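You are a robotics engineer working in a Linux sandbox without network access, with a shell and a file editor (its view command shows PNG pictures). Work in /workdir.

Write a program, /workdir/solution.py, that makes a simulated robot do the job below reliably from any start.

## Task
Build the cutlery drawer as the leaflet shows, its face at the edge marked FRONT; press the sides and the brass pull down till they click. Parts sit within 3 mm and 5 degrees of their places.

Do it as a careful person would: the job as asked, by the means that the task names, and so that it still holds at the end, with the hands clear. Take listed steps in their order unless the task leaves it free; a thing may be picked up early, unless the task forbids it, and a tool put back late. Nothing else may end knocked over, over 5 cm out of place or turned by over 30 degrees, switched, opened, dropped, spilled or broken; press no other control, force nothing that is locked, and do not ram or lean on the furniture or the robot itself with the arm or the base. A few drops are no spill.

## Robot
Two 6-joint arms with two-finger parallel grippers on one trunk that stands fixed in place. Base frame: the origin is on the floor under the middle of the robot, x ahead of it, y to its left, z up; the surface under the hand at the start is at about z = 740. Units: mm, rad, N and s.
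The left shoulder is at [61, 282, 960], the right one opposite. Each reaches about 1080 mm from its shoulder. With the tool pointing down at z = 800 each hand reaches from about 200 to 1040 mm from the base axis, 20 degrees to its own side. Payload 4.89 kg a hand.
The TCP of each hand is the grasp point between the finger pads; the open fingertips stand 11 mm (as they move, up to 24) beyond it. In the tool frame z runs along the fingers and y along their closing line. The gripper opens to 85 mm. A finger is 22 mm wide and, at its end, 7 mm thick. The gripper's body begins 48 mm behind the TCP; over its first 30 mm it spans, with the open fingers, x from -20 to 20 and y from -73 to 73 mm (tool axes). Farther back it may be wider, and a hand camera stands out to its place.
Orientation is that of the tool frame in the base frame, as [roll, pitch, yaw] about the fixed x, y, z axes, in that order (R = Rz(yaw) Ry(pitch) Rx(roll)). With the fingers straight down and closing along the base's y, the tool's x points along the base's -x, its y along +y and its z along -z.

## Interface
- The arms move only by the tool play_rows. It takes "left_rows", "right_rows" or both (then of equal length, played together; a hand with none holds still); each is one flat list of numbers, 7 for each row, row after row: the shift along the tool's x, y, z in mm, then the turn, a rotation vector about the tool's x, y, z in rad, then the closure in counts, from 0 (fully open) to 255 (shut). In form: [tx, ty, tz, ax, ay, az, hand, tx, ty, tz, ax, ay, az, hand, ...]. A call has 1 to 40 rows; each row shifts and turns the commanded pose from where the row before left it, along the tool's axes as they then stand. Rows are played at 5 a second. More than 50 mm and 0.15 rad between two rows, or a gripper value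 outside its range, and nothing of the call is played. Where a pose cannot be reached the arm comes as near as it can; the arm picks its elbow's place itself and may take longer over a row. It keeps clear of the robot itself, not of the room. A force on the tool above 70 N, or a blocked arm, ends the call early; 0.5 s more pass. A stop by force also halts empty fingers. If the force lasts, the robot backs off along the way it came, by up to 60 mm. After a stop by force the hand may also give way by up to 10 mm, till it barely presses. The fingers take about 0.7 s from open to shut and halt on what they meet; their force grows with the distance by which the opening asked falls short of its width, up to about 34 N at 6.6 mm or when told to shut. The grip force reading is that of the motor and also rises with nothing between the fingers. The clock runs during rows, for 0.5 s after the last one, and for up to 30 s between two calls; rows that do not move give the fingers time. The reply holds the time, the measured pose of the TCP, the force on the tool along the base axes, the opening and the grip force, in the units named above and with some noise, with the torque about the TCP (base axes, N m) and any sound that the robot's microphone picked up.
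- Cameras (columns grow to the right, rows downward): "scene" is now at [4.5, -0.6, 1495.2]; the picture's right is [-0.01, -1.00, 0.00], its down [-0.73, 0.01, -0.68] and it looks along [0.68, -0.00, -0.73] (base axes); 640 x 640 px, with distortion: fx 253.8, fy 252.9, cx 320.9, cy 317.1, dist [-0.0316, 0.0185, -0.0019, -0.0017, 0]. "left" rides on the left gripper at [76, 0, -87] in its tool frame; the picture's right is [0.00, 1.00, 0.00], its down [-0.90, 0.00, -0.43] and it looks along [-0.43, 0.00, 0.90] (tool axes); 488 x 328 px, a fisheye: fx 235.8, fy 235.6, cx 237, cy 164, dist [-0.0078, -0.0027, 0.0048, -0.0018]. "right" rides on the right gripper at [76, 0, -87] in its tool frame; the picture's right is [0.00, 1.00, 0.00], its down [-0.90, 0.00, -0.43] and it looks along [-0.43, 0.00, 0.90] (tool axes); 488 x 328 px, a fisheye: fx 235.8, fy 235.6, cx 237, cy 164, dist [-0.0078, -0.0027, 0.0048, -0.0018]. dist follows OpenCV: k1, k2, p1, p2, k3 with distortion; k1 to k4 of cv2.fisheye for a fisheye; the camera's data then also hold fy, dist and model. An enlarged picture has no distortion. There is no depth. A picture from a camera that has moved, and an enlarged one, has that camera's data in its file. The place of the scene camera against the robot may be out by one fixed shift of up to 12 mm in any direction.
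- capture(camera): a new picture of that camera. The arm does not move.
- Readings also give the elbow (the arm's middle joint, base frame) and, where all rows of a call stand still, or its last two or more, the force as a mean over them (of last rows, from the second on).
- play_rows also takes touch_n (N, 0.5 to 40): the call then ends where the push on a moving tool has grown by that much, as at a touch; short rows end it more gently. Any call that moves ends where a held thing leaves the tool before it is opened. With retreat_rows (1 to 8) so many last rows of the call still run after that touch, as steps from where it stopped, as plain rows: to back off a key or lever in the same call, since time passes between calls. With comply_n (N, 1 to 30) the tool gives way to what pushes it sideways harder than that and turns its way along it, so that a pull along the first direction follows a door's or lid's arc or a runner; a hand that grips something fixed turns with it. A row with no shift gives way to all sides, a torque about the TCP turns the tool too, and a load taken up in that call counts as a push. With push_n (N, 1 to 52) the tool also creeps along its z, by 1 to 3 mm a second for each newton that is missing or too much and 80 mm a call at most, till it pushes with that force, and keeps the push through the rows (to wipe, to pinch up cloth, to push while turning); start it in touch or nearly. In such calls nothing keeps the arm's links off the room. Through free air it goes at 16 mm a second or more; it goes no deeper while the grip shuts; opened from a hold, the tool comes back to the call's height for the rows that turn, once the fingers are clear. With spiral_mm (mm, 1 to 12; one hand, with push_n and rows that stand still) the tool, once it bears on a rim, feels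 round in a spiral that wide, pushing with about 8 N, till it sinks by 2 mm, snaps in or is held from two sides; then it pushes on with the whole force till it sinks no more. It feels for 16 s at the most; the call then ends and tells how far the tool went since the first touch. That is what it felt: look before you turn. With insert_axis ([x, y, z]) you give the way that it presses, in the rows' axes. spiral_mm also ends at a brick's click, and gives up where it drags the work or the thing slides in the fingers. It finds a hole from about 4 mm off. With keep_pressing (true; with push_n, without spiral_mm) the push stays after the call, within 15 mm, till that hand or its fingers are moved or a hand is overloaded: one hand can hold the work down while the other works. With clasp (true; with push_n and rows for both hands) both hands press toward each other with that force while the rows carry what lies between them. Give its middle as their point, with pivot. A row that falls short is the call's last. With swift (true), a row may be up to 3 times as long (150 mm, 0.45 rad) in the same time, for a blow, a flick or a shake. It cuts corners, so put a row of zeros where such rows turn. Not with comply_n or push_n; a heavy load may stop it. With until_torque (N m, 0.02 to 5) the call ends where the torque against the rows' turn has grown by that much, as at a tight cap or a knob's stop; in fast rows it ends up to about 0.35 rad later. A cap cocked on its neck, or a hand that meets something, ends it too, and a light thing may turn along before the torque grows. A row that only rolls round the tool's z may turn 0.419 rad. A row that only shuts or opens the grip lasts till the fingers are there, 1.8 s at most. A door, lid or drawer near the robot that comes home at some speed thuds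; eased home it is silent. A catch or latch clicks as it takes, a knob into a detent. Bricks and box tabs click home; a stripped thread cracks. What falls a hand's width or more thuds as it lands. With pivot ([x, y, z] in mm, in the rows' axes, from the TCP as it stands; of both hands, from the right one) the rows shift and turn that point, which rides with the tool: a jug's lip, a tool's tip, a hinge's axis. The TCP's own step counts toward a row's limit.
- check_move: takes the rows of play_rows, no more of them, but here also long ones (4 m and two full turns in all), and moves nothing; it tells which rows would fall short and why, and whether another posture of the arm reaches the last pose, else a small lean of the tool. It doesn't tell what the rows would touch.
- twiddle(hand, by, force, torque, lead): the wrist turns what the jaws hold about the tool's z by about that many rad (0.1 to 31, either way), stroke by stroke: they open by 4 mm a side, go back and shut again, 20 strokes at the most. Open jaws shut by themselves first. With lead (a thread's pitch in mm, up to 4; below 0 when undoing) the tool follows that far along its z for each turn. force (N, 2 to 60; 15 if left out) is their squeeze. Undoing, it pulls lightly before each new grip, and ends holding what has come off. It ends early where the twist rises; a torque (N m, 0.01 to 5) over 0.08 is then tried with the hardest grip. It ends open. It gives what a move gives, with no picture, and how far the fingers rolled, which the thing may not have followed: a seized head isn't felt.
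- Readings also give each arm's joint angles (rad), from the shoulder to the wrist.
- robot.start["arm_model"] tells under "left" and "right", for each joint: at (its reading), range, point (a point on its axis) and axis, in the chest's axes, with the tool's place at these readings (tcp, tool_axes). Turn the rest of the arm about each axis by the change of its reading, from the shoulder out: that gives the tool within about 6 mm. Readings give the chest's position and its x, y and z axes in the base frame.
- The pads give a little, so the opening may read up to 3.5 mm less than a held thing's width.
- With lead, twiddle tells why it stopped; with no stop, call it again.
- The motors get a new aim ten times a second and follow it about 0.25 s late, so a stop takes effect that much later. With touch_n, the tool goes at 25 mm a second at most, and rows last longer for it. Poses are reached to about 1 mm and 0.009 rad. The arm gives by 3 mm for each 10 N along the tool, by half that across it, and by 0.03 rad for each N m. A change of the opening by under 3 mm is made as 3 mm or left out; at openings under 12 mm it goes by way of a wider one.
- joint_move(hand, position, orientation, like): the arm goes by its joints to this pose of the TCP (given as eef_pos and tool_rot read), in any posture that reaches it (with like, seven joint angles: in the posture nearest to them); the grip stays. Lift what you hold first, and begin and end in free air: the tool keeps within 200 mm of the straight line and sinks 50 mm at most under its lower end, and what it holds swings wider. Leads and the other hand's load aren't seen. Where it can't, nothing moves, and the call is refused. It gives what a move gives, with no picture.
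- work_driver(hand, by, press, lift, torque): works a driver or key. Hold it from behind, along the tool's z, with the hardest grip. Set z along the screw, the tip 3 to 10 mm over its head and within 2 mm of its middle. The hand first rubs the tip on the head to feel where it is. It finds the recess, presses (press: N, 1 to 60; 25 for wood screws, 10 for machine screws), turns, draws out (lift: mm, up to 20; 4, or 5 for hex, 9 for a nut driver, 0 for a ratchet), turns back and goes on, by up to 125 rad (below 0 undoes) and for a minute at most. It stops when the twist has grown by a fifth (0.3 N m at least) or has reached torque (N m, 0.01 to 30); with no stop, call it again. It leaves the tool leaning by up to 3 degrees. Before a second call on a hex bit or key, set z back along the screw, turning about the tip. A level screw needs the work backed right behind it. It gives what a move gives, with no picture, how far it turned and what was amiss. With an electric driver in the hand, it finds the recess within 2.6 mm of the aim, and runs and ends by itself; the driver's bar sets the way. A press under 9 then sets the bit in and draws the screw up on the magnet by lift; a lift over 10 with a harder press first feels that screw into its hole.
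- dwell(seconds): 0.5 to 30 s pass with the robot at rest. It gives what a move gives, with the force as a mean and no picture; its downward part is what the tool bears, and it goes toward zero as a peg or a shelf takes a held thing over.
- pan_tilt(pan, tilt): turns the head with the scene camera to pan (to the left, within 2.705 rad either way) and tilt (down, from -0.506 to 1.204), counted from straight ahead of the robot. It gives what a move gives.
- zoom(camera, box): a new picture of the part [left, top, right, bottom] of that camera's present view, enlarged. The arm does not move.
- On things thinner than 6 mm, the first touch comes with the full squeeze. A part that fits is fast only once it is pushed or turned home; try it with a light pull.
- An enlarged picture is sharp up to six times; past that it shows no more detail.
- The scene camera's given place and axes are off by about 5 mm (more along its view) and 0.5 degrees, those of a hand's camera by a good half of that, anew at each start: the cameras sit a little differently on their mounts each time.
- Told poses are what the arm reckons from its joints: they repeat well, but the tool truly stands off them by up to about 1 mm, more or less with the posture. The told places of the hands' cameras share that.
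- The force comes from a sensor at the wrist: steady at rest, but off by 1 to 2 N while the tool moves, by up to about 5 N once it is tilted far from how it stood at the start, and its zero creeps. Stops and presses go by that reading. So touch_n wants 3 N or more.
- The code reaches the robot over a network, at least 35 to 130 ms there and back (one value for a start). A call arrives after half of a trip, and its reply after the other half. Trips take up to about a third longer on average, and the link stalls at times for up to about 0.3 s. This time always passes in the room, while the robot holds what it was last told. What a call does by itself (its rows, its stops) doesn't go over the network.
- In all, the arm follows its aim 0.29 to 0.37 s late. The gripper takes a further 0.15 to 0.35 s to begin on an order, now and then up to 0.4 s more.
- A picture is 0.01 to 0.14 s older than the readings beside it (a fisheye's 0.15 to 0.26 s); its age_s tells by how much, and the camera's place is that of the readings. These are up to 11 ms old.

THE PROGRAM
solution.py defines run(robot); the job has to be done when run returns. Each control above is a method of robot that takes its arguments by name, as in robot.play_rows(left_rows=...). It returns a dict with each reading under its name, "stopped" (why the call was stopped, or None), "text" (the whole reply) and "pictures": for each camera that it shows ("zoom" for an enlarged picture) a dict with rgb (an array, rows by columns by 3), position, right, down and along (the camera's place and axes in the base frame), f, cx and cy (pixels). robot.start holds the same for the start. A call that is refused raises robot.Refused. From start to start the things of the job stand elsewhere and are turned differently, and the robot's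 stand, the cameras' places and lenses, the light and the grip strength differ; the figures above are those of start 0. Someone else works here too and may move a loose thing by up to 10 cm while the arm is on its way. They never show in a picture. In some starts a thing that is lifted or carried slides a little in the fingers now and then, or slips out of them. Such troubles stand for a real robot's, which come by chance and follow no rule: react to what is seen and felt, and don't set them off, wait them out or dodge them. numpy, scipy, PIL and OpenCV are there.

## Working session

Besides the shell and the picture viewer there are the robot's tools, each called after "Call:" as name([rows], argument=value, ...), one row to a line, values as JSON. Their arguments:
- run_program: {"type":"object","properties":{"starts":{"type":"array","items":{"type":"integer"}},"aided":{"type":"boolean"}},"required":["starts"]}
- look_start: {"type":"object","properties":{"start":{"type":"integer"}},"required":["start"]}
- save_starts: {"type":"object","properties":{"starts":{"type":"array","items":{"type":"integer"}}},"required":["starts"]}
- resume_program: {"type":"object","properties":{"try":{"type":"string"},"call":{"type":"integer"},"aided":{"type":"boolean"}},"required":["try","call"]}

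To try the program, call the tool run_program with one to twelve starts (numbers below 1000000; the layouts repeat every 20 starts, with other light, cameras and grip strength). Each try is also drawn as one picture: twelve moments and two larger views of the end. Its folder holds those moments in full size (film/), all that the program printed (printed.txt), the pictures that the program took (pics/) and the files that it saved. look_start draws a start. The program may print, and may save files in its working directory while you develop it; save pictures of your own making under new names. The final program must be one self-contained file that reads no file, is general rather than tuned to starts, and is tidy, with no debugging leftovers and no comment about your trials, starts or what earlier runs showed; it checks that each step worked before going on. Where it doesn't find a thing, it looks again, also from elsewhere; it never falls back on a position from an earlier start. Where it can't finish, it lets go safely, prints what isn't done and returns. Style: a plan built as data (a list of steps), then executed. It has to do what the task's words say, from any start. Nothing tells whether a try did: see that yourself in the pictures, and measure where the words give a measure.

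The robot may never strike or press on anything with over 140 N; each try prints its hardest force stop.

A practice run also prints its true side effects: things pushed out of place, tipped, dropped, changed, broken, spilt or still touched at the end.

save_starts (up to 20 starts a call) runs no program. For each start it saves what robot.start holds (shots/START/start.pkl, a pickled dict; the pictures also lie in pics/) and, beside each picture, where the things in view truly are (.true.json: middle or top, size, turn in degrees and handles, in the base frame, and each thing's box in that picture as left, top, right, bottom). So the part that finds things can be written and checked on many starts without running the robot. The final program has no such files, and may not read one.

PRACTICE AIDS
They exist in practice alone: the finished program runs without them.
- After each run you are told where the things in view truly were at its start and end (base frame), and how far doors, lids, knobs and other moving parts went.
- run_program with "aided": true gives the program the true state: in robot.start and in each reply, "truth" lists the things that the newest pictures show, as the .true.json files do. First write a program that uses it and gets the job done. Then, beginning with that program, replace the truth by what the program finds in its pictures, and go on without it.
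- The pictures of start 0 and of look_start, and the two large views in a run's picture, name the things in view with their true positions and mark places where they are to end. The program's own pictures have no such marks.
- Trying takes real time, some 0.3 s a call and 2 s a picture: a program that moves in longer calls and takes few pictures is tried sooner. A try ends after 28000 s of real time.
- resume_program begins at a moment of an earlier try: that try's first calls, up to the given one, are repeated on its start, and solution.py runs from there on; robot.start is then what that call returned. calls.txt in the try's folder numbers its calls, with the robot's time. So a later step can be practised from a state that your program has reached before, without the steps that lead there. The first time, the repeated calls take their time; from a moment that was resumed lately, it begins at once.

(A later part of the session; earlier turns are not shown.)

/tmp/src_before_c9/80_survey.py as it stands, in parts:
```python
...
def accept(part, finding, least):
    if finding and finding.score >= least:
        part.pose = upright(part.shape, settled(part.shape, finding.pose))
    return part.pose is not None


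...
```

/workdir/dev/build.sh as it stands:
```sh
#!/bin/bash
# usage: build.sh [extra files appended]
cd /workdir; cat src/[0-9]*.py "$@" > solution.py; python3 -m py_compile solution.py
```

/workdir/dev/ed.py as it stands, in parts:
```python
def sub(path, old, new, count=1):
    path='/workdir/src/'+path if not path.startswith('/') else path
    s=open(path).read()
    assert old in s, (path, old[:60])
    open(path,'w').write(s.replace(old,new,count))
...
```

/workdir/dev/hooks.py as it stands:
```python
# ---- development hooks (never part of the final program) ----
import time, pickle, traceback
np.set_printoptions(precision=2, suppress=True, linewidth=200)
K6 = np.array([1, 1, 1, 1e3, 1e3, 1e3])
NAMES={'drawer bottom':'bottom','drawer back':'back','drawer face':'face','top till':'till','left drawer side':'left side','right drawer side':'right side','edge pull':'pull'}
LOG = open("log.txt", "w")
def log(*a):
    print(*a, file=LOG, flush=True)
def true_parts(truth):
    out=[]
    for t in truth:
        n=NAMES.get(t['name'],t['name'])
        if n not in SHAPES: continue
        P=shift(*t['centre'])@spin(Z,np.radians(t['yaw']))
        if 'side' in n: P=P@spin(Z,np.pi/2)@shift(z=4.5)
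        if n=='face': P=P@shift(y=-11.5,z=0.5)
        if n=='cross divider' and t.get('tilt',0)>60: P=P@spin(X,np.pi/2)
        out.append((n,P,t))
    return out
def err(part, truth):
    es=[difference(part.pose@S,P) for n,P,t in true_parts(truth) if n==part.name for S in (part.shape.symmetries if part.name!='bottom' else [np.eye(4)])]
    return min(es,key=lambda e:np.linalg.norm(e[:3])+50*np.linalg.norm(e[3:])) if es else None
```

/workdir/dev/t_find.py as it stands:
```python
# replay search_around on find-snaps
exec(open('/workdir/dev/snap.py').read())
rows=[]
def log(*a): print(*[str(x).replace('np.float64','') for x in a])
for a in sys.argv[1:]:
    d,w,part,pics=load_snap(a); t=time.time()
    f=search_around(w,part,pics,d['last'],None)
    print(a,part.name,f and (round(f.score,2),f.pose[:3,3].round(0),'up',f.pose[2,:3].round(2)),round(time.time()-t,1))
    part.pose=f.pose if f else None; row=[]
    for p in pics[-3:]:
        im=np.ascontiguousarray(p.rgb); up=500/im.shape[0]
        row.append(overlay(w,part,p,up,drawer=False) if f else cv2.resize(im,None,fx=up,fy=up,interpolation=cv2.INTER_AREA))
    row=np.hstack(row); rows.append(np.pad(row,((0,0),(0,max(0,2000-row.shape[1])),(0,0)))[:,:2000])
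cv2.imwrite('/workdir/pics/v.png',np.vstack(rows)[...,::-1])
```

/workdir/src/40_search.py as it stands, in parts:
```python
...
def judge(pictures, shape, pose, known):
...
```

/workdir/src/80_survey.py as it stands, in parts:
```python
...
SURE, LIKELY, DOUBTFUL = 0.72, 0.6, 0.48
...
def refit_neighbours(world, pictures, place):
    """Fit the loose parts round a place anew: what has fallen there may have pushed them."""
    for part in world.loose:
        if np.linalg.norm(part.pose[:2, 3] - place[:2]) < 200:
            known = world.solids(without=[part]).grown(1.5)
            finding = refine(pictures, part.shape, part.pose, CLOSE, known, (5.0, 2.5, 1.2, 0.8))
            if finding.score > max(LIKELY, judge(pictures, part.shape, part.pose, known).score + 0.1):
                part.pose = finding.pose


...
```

```bash
cd /workdir; cat src/30_pictures.py src/40_search.py
```

```text
# ---------------------------------------------------------------------------------------------
# Pictures, and the fit of shapes to them
# ---------------------------------------------------------------------------------------------

TABLE = 740.0
TINTS = {"table": ((-0.2, 0.17), (-0.04, 0.04), (-0.7, 0.4)),
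         "pine": ((0.3, 1.25), (0.035, 0.17), (-1.2, 1.2)),
         "walnut": ((0.58, 1.5), (-0.11, 0.035), (-1.9, 0.35)),
         "brass": ((0.9, 2.2), (0.17, 0.6), (-1.6, 0.7)),
         "white": ((0.06, 0.6), (-0.06, 0.06), (0.16, 1.4))}


class Estimate:
    """A pose that is being measured: a prior, and a shift and turn about a pivot's axes whose
    expected sizes are the spread."""

    def __init__(self, prior, spread, pivot=None):
        self.prior, self.spread = prior, np.array(spread, float)
        self.pivot = shift(*prior[:3, 3]) if pivot is None else pivot
        self.change, self.pose = np.zeros(6), prior

    def adjust(self, step):
        self.change = self.change + step
        change = make_pose(self.change[:3], self.change[3:])
        self.pose = self.pivot @ change @ inverse(self.pivot) @ self.prior


class Picture:
    """A picture with its camera, whose told pose the mount corrects, the arms' boxes, and the
    same camera's first picture."""

    def __init__(self, data, mount, arms, first=None):
        self.rgb, self.mount, self.arms, self.first = data["rgb"], mount, arms, first
        self.told = np.eye(4)
        self.told[:3] = np.column_stack([data[k] for k in ("right", "down", "along", "position")])
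        self.focal = np.array([data["f"], data.get("fy", data["f"])])
        self.centre = np.array([data["cx"], data["cy"]]) - 0.5
        self.fisheye = data["dist"] if data.get("model") == "fisheye" else None
        self.size = np.array(self.rgb.shape[1::-1])
        self.explained = 0

    @property
    def pose(self):
        return self.told @ self.mount.pose

    @property
    def eye(self):
        return self.pose[:3, 3]

    def project(self, points):
        local = carry(inverse(self.pose), points)
        if self.fisheye is None:
            return self.centre + self.focal * local[..., :2] / np.maximum(local[..., 2:], 1.0)
        radius = np.hypot(local[..., :1], local[..., 1:2]) + 1e-9
        angle = np.arctan2(radius, local[..., 2:])
        bent = angle * np.polyval([*self.fisheye[::-1], 1], np.minimum(angle, 1.3) ** 2)
        return self.centre + self.focal * local[..., :2] * bent / radius

    def rays(self, pixels):
        flat = (pixels - self.centre) / self.focal
        depth = np.ones(flat.shape[:-1] + (1,))
        if self.fisheye is not None:
            angle = np.linalg.norm(flat, axis=-1, keepdims=True) + 1e-9
            depth = angle / np.tan(angle)
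        return unit(np.concatenate([flat, depth], -1)) @ self.pose[:3, :3].T

    def shows(self, pixels, margin=4):
        u, v = pixels[..., 0], pixels[..., 1]
        width, height = self.size - 1 - margin
        inside = (u > margin) & (u < width) & (v > margin) & (v < height)
        if self.fisheye is None:
            return inside
        return inside & (np.hypot(u - self.centre[0], v - self.centre[1]) < self.focal[0] - margin)

    def scale(self, points):
        """Pixels for each mm at these points."""
        local = carry(inverse(self.pose), points)
        distance = local[..., 2] if self.fisheye is None else np.linalg.norm(local, axis=-1)
        return self.focal[0] / np.maximum(distance, 20.0)

    @staticmethod
    def sample(image, pixels):
        """The image at rows of pixels."""
        return cv2.remap(image, pixels.astype(np.float32), None, cv2.INTER_LINEAR,
                         borderMode=cv2.BORDER_REPLICATE)

    @property
    def smooth(self):
        return cv2.GaussianBlur(self.rgb.astype(np.float32), (0, 0), 0.8)

    @cached_property
    def slopes(self):
        """The structure tensor (xx, xy, yy) of the colours, and the brightness."""
        smooth = self.smooth
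        dx, dy = (cv2.Sobel(smooth, -1, *order, scale=1 / 8) for order in ((1, 0), (0, 1)))
        return np.dstack([values.mean(2) for values in (dx * dx, dx * dy, dy * dy, smooth)])

    @cached_property
    def grain(self):
        """The contrast that mere noise has in this picture."""
        xx, _, yy, brightness = cv2.split(self.slopes[::3, ::3])
        return np.percentile((np.sqrt(xx + yy) / (brightness + 40))[brightness > 50], 40)

    @property
    def tints(self):
        """Each pixel's warmth, greenness and lightness."""
        red, green, blue = cv2.split(np.log(self.smooth + 6))
        return cv2.merge([red - blue, green - (red + blue) / 2, (red + green + blue) / 3])

    @cached_property
    def table_tint(self):
        """The tint of the blue table; as in the first picture, if this one shows none of it."""
        spots = np.mgrid[450:1100:10, -650:650:10, TABLE:TABLE + 1].reshape(3, -1).T
        spots = spots[self.shows(self.project(spots))]
        pixels = self.project(spots[~self.arms.hide(self.eye, spots)])
        seen = self.tints[tuple(pixels.astype(int).T[::-1])]
        seen = seen[seen[:, 2] > 3.9] if np.any(seen[:, 2] > 3.9) else self.tints.reshape(-1, 3)
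        tint = np.median(seen[seen[:, 0] < np.percentile(seen[:, 0], 15) + 0.12], 0)
        if self.first and tint[0] > self.first.table_tint[0] + 0.09:
            return self.first.table_tint
        return tint

    @cached_property
    def colours(self):
        """A mask for each colour.  White balance and exposure vary, so the tints are counted from
        that of the table."""
        tints = self.tints
        return {colour: cv2.inRange(tints, *(np.array(bounds).T + self.table_tint)) > 0
                for colour, bounds in TINTS.items()}

    @cached_property
    def ridges(self):
        """The pixels on thin edges, the direction across each, and for each of eight directions
        the distance from every pixel to the nearest edge that runs so, in quarter pixels."""
        xx, xy, yy, brightness = np.moveaxis(cv2.GaussianBlur(self.slopes, (0, 0), 0.7), 2, 0)
        contrast = np.sqrt(np.hypot(xx - yy, 2 * xy)) / (brightness + 40)
        angle = np.arctan2(2 * xy, xx - yy) / 2
        across = np.dstack([np.cos(angle), np.sin(angle)])
        pixels = np.dstack(np.meshgrid(*map(np.arange, self.size)))
        on_edge = (contrast > 0.008 + 1.6 * self.grain) & (self.explained == 0)
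        for side in (-1, 1):
            on_edge &= contrast >= self.sample(contrast, pixels + side * across)
        near = [np.abs(wrap(2 * angle - k * np.pi / 4)) < 0.75 for k in range(8)]
        distances = (cv2.distanceTransform(np.uint8(~(on_edge & n)), cv2.DIST_L2, 3) for n in near)
        quarters = [np.uint8(4 * np.minimum(distance, 63) + 0.5) for distance in distances]
        return pixels[on_edge], across[on_edge], np.array(quarters)

    def without(self, edges, boxes, printed):
        """A copy whose ridges leave out the edges of these boxes, and all on the printed ones."""
        other, (width, height) = copy.copy(self), self.size
        other.explained = np.uint8((self.depths(printed) < self.depths(boxes))[:height, :width])
        edges = self.visible(edges, boxes.grown(-1.2))
        strokes = self.project(edges.points[:, None] + [[-2], [2]] * edges.tangents[:, None])
        for stroke, scale in zip(np.int32(strokes + 0.5), self.scale(edges.points)):
            cv2.line(other.explained, *stroke, 1, int(2.5 + 2 * scale))
        vars(other).pop("ridges", None)
        return other

    def depths(self, boxes):
        """For every pixel, how far away the nearest of the boxes or the arms is."""
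        pixels = np.dstack(np.meshgrid(*(np.arange(2, n + 2, 4) for n in self.size)))
        depths = (boxes + self.arms).depths(self.eye, self.rays(pixels).reshape(-1, 3))
        depths = np.float32(np.minimum(depths, 1e4)).reshape(pixels.shape[:2])
        return cv2.erode(depths, np.ones((3, 3), np.uint8)).repeat(4, 0).repeat(4, 1)

    def on_level(self, pixels, heights):
        """The points at these heights that the pixels show."""
        rays = self.rays(pixels)
        return self.eye + rays * (heights - self.eye[2]) / np.minimum(rays[..., 2:], -0.05)

    def visible(self, edges, blockers):
        """The edge points that this picture should show."""
        toward = unit(self.eye - edges.points)
        widths = (edges.normals @ toward[..., None]).max((1, 2)) * self.scale(edges.points)
        end_on = np.abs((edges.tangents * toward).sum(1)) > 0.97
        edges = edges[(widths > 2.5) & ~end_on & self.shows(self.project(edges.points))]
        nearer = edges.points + 1.5 * unit(self.eye - edges.points)
        return edges[~(blockers + self.arms).hide(self.eye, nearer)]

    def match(self, edges, reach):
        """Look across each edge point, as far as the reach, for the picture's own edge.

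        Gives the direction across, how far along it that edge lies in pixels, and how clear
        it is, from 0 to 1."""
        pixels = self.project(edges.points)
        along = unit(self.project(edges.points + edges.tangents) - pixels)
        across = np.c_[-along[:, 1], along[:, 0]]
        limit = np.clip(reach * self.scale(edges.points), 1.5, 40)[:, None]
        steps = np.arange(-np.ceil(limit.max()) - 1, np.ceil(limit.max()) + 2)
        line = pixels[:, None] + steps[:, None] * across[:, None]
        xx, xy, yy, brightness = np.moveaxis(
            sum(self.sample(self.slopes, line + k * along[:, None]) for k in (-1, 0, 1)) / 3, 2, 0)
        nx, ny = across[:, :1], across[:, 1:]
        crossing = xx * nx * nx + 2 * xy * nx * ny + yy * ny * ny
        strength = np.sqrt(np.maximum(crossing - 2 * (xx + yy - crossing), 0))
        before, here, after = strength[:, :-2], strength[:, 1:-1], strength[:, 2:]
        contrast = here / (brightness[:, 1:-1] + 40)
        clarity = np.clip((contrast - self.grain) / (0.008 + self.grain), 0, 1)
        clarity *= (here >= before) & (here > after) & (np.abs(steps[1:-1]) <= limit + 0.5)
        best = (clarity * contrast ** 0.5 * np.exp(-1.5 * (steps[1:-1] / limit) ** 2)).argmax(1)
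        before, here, after, clarity = (values[np.arange(len(best)), best]
                                        for values in (before, here, after, clarity))
        fraction = 0.5 * (after - before) / np.maximum(2 * here - before - after, 1e-6)
        return across, steps[1:-1][best] + np.clip(fraction, -0.5, 0.5), clarity


@dataclass
class Sighting:
    """A shape that is to be fitted to a picture, with the boxes that may hide it."""
    picture: Picture
    shape: Shape
    estimate: Estimate
    blockers: Boxes

    def visible(self):
        """The edge points to look for, in the shape's own frame."""
        pose = self.estimate.pose
        blockers = self.blockers + self.shape.boxes.grown(-1.2).at(pose)
        return self.picture.visible(self.shape.edges.at(pose), blockers).at(inverse(pose))

    def support(self):
        """The visible edge points, and how well the picture bears out each one."""
        edges = self.visible().at(self.estimate.pose)
        if not len(edges.points):
            return edges, np.zeros(0)
        _, offsets, clarity = self.picture.match(edges, 1.0)
        allowed = np.hypot(0.8, 0.45 * self.picture.scale(edges.points))
        return edges, clarity * np.exp(-0.5 * (offsets / allowed) ** 2)

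    def equations(self, edges, reach, unknowns):
        """Weighted rows and right sides of the linear system that moves edges onto edges."""
        picture = self.picture
        edges = edges.at(self.estimate.pose)
        across, offsets, clarity = picture.match(edges, reach)
        pixels, scale = picture.project(edges.points), picture.scale(edges.points)
        slope = np.column_stack([((picture.project(edges.points + 0.1 * axis) - pixels)
                                  * across).sum(1) * 10 for axis in np.eye(3)])
        rows = np.zeros((len(offsets), 6 * len(unknowns)))
        for estimate, pivot, sign in ((self.estimate, self.estimate.pivot, 1),
                                      (picture.mount, picture.told, -1)):
            if estimate in unknowns:
                local = slope @ pivot[:3, :3]
                lever = carry(inverse(pivot), edges.points) - estimate.change[:3]
                first = 6 * unknowns.index(estimate)
                rows[:, first:first + 6] = sign * np.c_[local, np.cross(lever, local)]
        tolerance = np.hypot(0.5, 0.35 * reach * scale)
        weights = np.sqrt(clarity) / (1 + (offsets / tolerance) ** 2) / np.hypot(1.0, 0.6 * scale)
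        return rows * weights[:, None], offsets * weights


def fit(sightings, unknowns, reaches=(3.0, 1.5, 0.8)):
    """Adjust the unknown estimates till the shapes' edges lie on those of the pictures.

    Returns how far each unknown's six numbers may still be off."""
    firmness = 1 / np.concatenate([estimate.spread for estimate in unknowns]) ** 2
    for reach in reaches:
        seen = [(sighting, sighting.visible()) for sighting in sightings]
        for _ in range(3):
            matrix = np.diag(firmness)
            side = -firmness * np.concatenate([estimate.change for estimate in unknowns])
            for sighting, edges in seen:
                if len(edges.points):
                    rows, offsets = sighting.equations(edges, reach, unknowns)
                    matrix += rows.T @ rows
                    side += rows.T @ offsets
            for estimate, step in zip(unknowns, np.linalg.solve(matrix, side).reshape(-1, 6)):
                estimate.adjust(step)
    return np.sqrt(np.diag(np.linalg.inv(matrix))).reshape(-1, 6)


# ---------------------------------------------------------------------------------------------
# The search for a shape whose pose is not known
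# ---------------------------------------------------------------------------------------------

RESTING = (6.0, 6.0, 0.7, 0.004, 0.004, 0.06)
LEANING = (8.0, 8.0, 10.0, 0.12, 0.12, 0.08)
FAR_REACHES = (10.0, 5.0, 2.5, 1.2, 0.8)
TIE = 2.0
LOOKALIKES = {"inner front": "back", "back": "inner front",
              "left side": "right side", "right side": "left side"}


class Scan:
    """Rates many poses of a shape at once against one picture.  The rest is the shape's pose
    but for its place on the table and its turn about the upright."""

    def __init__(self, picture, depths, shape, rest):
        self.picture, self.depths, self.rest = picture, depths, rest
        self.random = np.random.default_rng(0)
        self.coloured = picture.colours[shape.colour]
        edges, up = shape.edges, rest[2, :3]
        open_above = ~shape.boxes.grown(-1.2).hide(2000 * up, edges.points + 1.5 * up)
        upper = ((unit(edges.normals) @ up).max(1) > 0.4) & open_above
        self.upper_edges = edges[upper & (np.abs(edges.tangents @ up) < 0.8)].at(rest)
        self.probes = (edges[self.random.choice(np.flatnonzero(upper), 56)]
                       + edges[self.random.choice(np.flatnonzero(~upper), 32)])
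        self.weights = np.r_[np.ones(56), np.full(32, 0.6)]

    def guesses(self, region):
        """Poses that lay one of the shape's upper edges on an edge of the right colour."""
        picture = self.picture
        pixels, across, _ = picture.ridges
        columns, rows = pixels.T
        patches = cv2.erode(np.uint8(self.coloured), np.ones((3, 3), np.uint8))
        tops = picture.on_level(pixels, self.upper_edges.points[:, 2].max())
        wanted = ((cv2.dilate(patches, np.ones((7, 7), np.uint8))[rows, columns] > 0)
                  & (np.linalg.norm(tops - picture.eye, axis=1) < self.depths[rows, columns])
                  & within(region, tops))
        count = min(4 * wanted.sum(), 3000)
        if count < 100:
            return np.zeros((0, 4, 4))
        chosen = self.random.choice(np.flatnonzero(wanted), count)
        edges = self.upper_edges[self.random.integers(len(self.upper_edges.points), size=count)]
        pixels, along = pixels[chosen], across[chosen] @ [[0, 1], [-1, 0]]
        first = picture.on_level(pixels, edges.points[:, 2:])
        planes = np.cross(picture.rays(pixels), picture.rays(pixels + along)).T
        ways = edges.tangents.T
        cosines = -planes[2] * ways[2] / (np.hypot(*planes[:2]) * np.hypot(*ways[:2]))
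        yaws = (np.arctan2(*planes[1::-1]) - np.arctan2(*ways[1::-1])
                + np.arccos(np.clip(cosines, -1, 1)) * self.random.choice((-1, 1), count))
        turns = Rotation.from_rotvec(yaws[:, None] * Z).as_matrix()
        poses = np.tile(self.rest, (count, 1, 1))
        poses[:, :3, :3] = turns @ self.rest[:3, :3]
        poses[:, :2, 3] = (first - (turns @ edges.points[..., None])[..., 0])[:, :2]
        return poses[np.argsort(-self.rate(poses, 6.0, slice(0, 72, 4)))[:400]]

    def rate(self, poses, tolerance, which=slice(None)):
        """How well each pose agrees with the picture's edges and colours, from 0 to 1."""
        picture, probes, weights = self.picture, self.probes[which], self.weights[which]
        turns, places = poses[:, :3, :3].transpose(0, 2, 1), poses[:, None, :3, 3]
        eyes = ((picture.eye - places) @ poses[:, :3, :3])[:, 0]
        planes = probes.normals @ probes.points[..., None]
        facing = ((probes.normals @ eyes.T).T > planes.T).any(1)
        points = probes.points @ turns + places
        pixels = picture.project(points)
        along = picture.project(points + probes.tangents @ turns) - pixels
        inner = picture.project((probes.points - 2 * unit(probes.normals).sum(1)) @ turns + places)
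        shown = picture.shows(pixels) & picture.shows(inner)
        at, inside = (tuple(np.moveaxis(np.rint(p[..., ::-1]).astype(int) * shown[..., None], 2, 0))
                      for p in (pixels, inner))
        shown &= np.linalg.norm(points - picture.eye, axis=2) < self.depths[at]
        direction = np.rint(np.arctan2(along[..., 0], -along[..., 1]) * 8 / np.pi).astype(int) % 8
        misses = picture.ridges[2][(direction, *at)] / (4 + 4 * tolerance * picture.scale(places))
        values = np.maximum(1 - 0.7 * misses, 0.3) * (0.2 + 0.8 * self.coloured[inside])
        return (np.where(shown, values, 0.35) * facing) @ weights / (facing @ weights + 1e-6)


def climb(scans, poses, spread, tries=32):
    """Improve each pose by trying smaller and smaller random changes."""
    random = scans[0].random
    for size in (1.0, 0.6, 0.4, 0.2):
        changes = random.normal(size=(len(poses), tries, 6)) * size * np.array(spread)
        changes *= random.random(changes.shape) < 0.6
        changes[:, 0] = 0
        trials = np.repeat(poses, tries, 0)
        turns = Rotation.from_rotvec(changes[..., 3:].reshape(-1, 3)).as_matrix()
        trials[:, :3, :3] = turns @ trials[:, :3, :3]
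        trials[:, :3, 3] += changes[..., :3].reshape(-1, 3)
        rates = np.mean([scan.rate(trials, 1 + 5 * size) for scan in scans], 0).reshape(-1, tries)
        poses = trials[np.arange(len(poses)) * tries + rates.argmax(1)]
    return poses, rates.max(1)


def distinct(poses, rates, count, apart):
    """The best rated poses that differ from each other."""
    marks = np.concatenate([poses[:, :3, 3], 40 * poses[:, :3, :3].reshape(-1, 9)], 1)
    rates, chosen = rates.copy(), []
    while len(chosen) < count and rates.max(initial=0) > 0:
        chosen.append(rates.argmax())
        rates[np.linalg.norm(marks - marks[chosen[-1]], axis=1) < apart] = 0
    return poses[chosen]


def best_rated(poses, pictures, shape, known, count):
    scans = (Scan(picture, picture.depths(known), shape, poses[0]) for picture in pictures)
    return distinct(poses, sum(scan.rate(poses, 3.0) for scan in scans), count, 8)


def variations(pictures, shape, pose, known):
    """The likeliest poses that come of tipping the shape about a long edge or about an end, or
    of shifting it along its length."""
    hinges = [(shape.half * (0, y, z), X, 0.6) for y in (-1, 1) for z in (-1, 1)]
    hinges += [(shape.half * (x, 0, 0), unit(np.cross(pose[2, :3], X)), 0.25) for x in (-1, 1)]
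    tipped = [pose @ shift(*place) @ spin(axis, angle) @ shift(*-place)
              for place, axis, most in hinges for angle in np.linspace(-most, most, 40)]
    shifted = [way @ shift(side * along) for way in (pose, pose @ HALF_TURN["z"])
               for side in (-1, 1) for along in range(6, 100, 3)]
    crosswise = copy.copy(shape)
    crosswise.edges = shape.edges[np.abs(shape.edges.tangents[:, 0]) < 0.5]
    return [*best_rated(np.array(tipped), pictures, shape, known, 4),
            *best_rated(np.array(shifted), pictures, crosswise, known, 2)]


def has_room(shape, pose, known):
    """Whether the shape keeps out of the known boxes, but for a corner that may have moved one."""
    inside = np.mgrid[-0.9:0.9:9j, -0.4:0.4:2j, -0.7:0.7:3j].reshape(3, -1).T * shape.half
    return shape.boxes.at(pose).gap(known) > -7 or known.contain(carry(pose, inside)).mean() < 0.1


def floats(shape, pose, known):
    """Whether the shape rests neither on the known boxes nor on the table or a rack."""
    boxes = shape.boxes.at(pose)
    return boxes.lowest() > TABLE + 30 and boxes.gap(known) > 3


def candidates(pictures, shape, rests, spread, known, region, count):
    """The likeliest poses of the shape in a region of the table."""
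    found, ratings = [np.zeros((0, 4, 4))], [np.zeros(0)]
    for picture in pictures:
        depths = picture.depths(known)
        for rest in rests:
            scan = Scan(picture, depths, shape, rest)
            poses = scan.guesses(region)
            rates = scan.rate(poses, 5.0)
            poses = distinct(poses, rates * (rates > 0.42), 8, 12)
            if len(poses):
                poses, rates = climb([scan], poses, spread)
                found.append(poses)
                ratings.append(rates * (rates > 0.42) * within(region, poses[:, :3, 3])
                               * [has_room(shape, pose, known) for pose in poses])
    return distinct(np.concatenate(found), np.concatenate(ratings), count, 8)


def agreed(pictures, shape, poses, known, count):
    """The poses that agree best with all of the pictures, once they are moved to suit them.
    Only the first poses and those that agree best as they are get moved."""
    depths, climbed = [picture.depths(known) for picture in pictures], []

    def scans(pose):
        return [Scan(picture, depth, shape, pose) for picture, depth in zip(pictures, depths)]

    def agreement(pose):
        return sum(scan.rate(pose[None], 4.0)[0] for scan in scans(pose))

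    for pose in [*poses[:20], *sorted(poses[20:], key=agreement)[-14:]]:
        roughly, _ = climb(scans(pose), pose[None], 1.5 * np.array(LEANING), 64)
        (pose,), (rate,) = climb(scans(pose), roughly, LEANING)
        climbed.append((pose, rate * has_room(shape, pose, known)))
    return distinct(*map(np.array, zip(*climbed)), count, 8) if climbed else []


@dataclass
class Finding:
    """A fitted pose.  The score tells what share of the shape the pictures bear out, the merit
    how much that is in all, and the evidence how much its details speak for it rather than for
    a like one."""
    pose: np.ndarray
    score: float
    merit: float
    evidence: float


def judge(pictures, shape, pose, known):
    borne_out, total, evidence = 0.0, 12.0, 0.0
    for picture in pictures:
        edges, support = Sighting(picture, shape, Estimate(pose, RESTING), known).support()
        inner = picture.project(edges.points - 2 * unit(edges.normals).sum(1))
        columns, rows = np.clip(inner.astype(int), 0, picture.size - 1).T
        coloured = picture.colours[shape.colour][rows, columns]
        weights = (np.where((unit(edges.normals)[..., 2] > 0.4).any(1), 1.0, 0.35)
                   * np.minimum(picture.scale(edges.points), 1) ** 2)
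        borne_out += weights @ (support * (0.5 + 0.5 * coloured))
        total += weights.sum()
        evidence += (weights * (support - 0.4))[edges.details].sum()
    return Finding(pose, borne_out / total, borne_out - 0.33 * total, evidence)


def likeliest(findings):
    """Of the findings that fit about equally well, the one that explains the most; or None."""
    findings = list(filter(None, findings))
    least = max((finding.score for finding in findings), default=0) - 0.1
    return max((finding for finding in findings if finding.score > least),
               key=lambda finding: finding.merit, default=None)


def refine(pictures, shape, pose, spread, known, reaches=(3.0, 1.5, 0.8), mounts=()):
    estimate = Estimate(pose, spread)
    sightings = [Sighting(picture, shape, estimate, known) for picture in pictures]
    fit(sightings, [estimate, *mounts], reaches)
    return judge(pictures, shape, estimate.pose, known)


def turned_about(pose):
    """The other poses that give a part the same outline, but for those that turn it upside down."""
    return [pose @ HALF_TURN[axis] for axis in ("z" if pose[2, 2] > 0.9 else "xyz")]


def depth_in_table(shape, pose):
    return max(0, TABLE - shape.boxes.at(pose).lowest())


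def identify(name, poses, pictures, spread, known, rivals):
    """The best of the poses at which the pictures show this part rather than one of its rivals."""
    shape, findings = SHAPES[name], []
    for pose in poses:
        fitted = refine(pictures, shape, pose, spread, known)
        if spread is LEANING:
            fits = fitted, refine(pictures, shape, pose, spread, known, FAR_REACHES)
            fitted = likeliest(each for each in fits if not floats(shape, each.pose, known))
        if not fitted:
            continue
        ways = [fitted, *(judge(pictures, shape, way, known) for way in turned_about(fitted.pose))]
        best = max(ways, key=lambda way: (way.evidence + TIE * (way is fitted)
                                          - 2 * depth_in_table(shape, way.pose)))
        if best is not fitted:
            best = refine(pictures, shape, best.pose, spread, known, (1.5, 0.8))
        others = [judge(pictures, SHAPES[rival], way.pose, known).evidence
                  for rival in rivals for way in ways]
        if has_room(shape, best.pose, known) and best.evidence + TIE > max(others, default=-np.inf):
            findings.append(best)
    return likeliest(findings)
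```

```bash
cd /workdir; export OMP_NUM_THREADS=1 OPENBLAS_NUM_THREADS=1; cat /tmp/site_b.txt; timeout 500 python3 dev/t_find.py 030_start28:193 030_start28:197 030_start28:203
```

```text
   found [None, ((0.44), 48), ((0.85), 331)]
030_start28:193 left side (np.float64(0.85), array([825., 173., 773.]), 'up', array([ 0.  , -0.99,  0.14])) 16.2
   found [((0.13), -242), ((0.31), -28), ((0.88), 557)]
030_start28:197 left side (np.float64(0.88), array([825., 173., 773.]), 'up', array([ 0.  , -0.99,  0.14])) 23.8
   found [((0.13), -338), ((0.3), -48), ((0.88), 769)]
030_start28:203 left side (np.float64(0.88), array([825., 173., 773.]), 'up', array([ 0.  , -0.99,  0.14])) 29.9
```

```bash
cd /workdir; export OMP_NUM_THREADS=1 OPENBLAS_NUM_THREADS=1; cp -r src /tmp/src_before_c13; python3 - <<'E'
exec(open('dev/ed.py').read())
sub('80_survey.py','''            if finding.score > max(LIKELY, judge(pictures, part.shape, part.pose, known).score + 0.1):
                part.pose = finding.pose
''','''            before = judge(pictures, part.shape, part.pose, known)
            world.accept(part, finding, max(LIKELY, before.score + 0.1))
''')
E
timeout 500 python3 dev/t_find.py 030_start28:193 030_start28:197 030_start28:203; cat /tmp/site_b.txt
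```

```text
   found [None, ((0.44), 48), ((0.85), 331)]
030_start28:193 left side (np.float64(0.85), array([825., 173., 773.]), 'up', array([ 0.  , -0.99,  0.14])) 15.0
   found [((0.13), -242), ((0.31), -28), ((0.88), 557)]
030_start28:197 left side (np.float64(0.88), array([825., 173., 773.]), 'up', array([ 0.  , -0.99,  0.14])) 20.8
   found [((0.13), -338), ((0.3), -48), ((0.88), 769)]
030_start28:203 left side (np.float64(0.88), array([825., 173., 773.]), 'up', array([ 0.  , -0.99,  0.14])) 27.3
0 028_start20 table 552.0 start [843.  30.] yaw -90 move [-120.  -20.] edge: bottom 35 face mid 26 room 40 rehearse 22
1 028_start21 table 602.0 start [853.  54.] yaw 90 move [-120.    0.] edge: bottom -4 face mid 276 room 40 rehearse 43
2 028_start22 table 502.0 start [ 631. -107.] yaw -8 move [0. 0.] edge: bottom -19 face mid 108 room 20 rehearse 18
3 028_start23 table 602.0 start [887. -49.] yaw 178 move [-156.  -40.] edge: bottom -6 face mid 134 room 26 rehearse 27
4 028_start24 table 602.0 start [ 835. -102.] yaw -92 move [-96.   0.] edge: bottom -3 face mid -9 room 14 rehearse 18
5 028_start25 table 502.0 start [803. -21.] yaw -87 move [-108.  -20.] edge: bottom 51 face mid 48 room 40 rehearse 15
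6 028_start26 table 502.0 start [770. -72.] yaw -83 move [-84. -20.] edge: bottom 34 face mid 40 room 37 rehearse 22
7 028_start27 table 452.0 start [609.  91.] yaw -90 move [ 12. -20.] edge: bottom 34 face mid 24 room 38 rehearse 13
8 028_start28 table 552.0 start [695. -77.] yaw 98 move [ 12. -20.] edge: bottom 2 face mid 298 room 21 rehearse 14
9 028_start29 table 452.0 start [688. 104.] yaw -94 move [-24. -40.] edge: bottom 69 face mid 67 room 40 rehearse 20
10 023_start150 table 452.0 start [736.  32.] yaw 93 move [-72. -20.] edge: bottom 71 face mid 357 room 28 rehearse 16
11 027_start191 table 452.0 start [700.  65.] yaw -83 move [-48.   0.] edge: bottom 50 face mid 56 room 29 rehearse 15
12 026_start172 table 452.0 start [ 629. -112.] yaw 178 move [  0. -20.] edge: bottom 42 face mid 182 room 18 rehearse 15
13 027_start193 table 602.0 start [805. -12.] yaw 84 move [-60.   0.] edge: bottom -6 face mid 287 room 23 rehearse 50
14 026_start174 table 552.0 start [754. -77.] yaw -95 move [-36.  20.] edge: bottom 21 face mid 21 room 20 rehearse 16
15 027_start195 table 552.0 start [783. -28.] yaw -100 move [-72.  20.] edge: bottom 4 face mid 16 room 23 rehearse 14
16 027_start196 table 452.0 start [708. -55.] yaw -87 move [-36. -20.] edge: bottom 78 face mid 75 room 28 rehearse 14
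17 026_start177 table 552.0 start [806.   4.] yaw 93 move [-96. -60.] edge: bottom 16 face mid 303 room 40 rehearse 27
19 026_start179 table 452.0 start [734.  30.] yaw -175 move [-48. -20.] edge: bottom 92 face mid 220 room 17 rehearse 16
```

```bash
cd /workdir; awk 'length>100{print FILENAME": "FNR": "length}' src/*.py | head; bash dev/build.sh dev/hooks.py dev/hooks2.py; grep -n "^RESUME\|^ATTEMPTS" solution.py
```

```text
src/70_planning.py: 385: 101
src/80_survey.py: 334: 125
src/85_skills.py: 245: 113
src/85_skills.py: 250: 135
2541:ATTEMPTS = 12
2822:RESUME, STOP_AT, LOST = None, None, None
```

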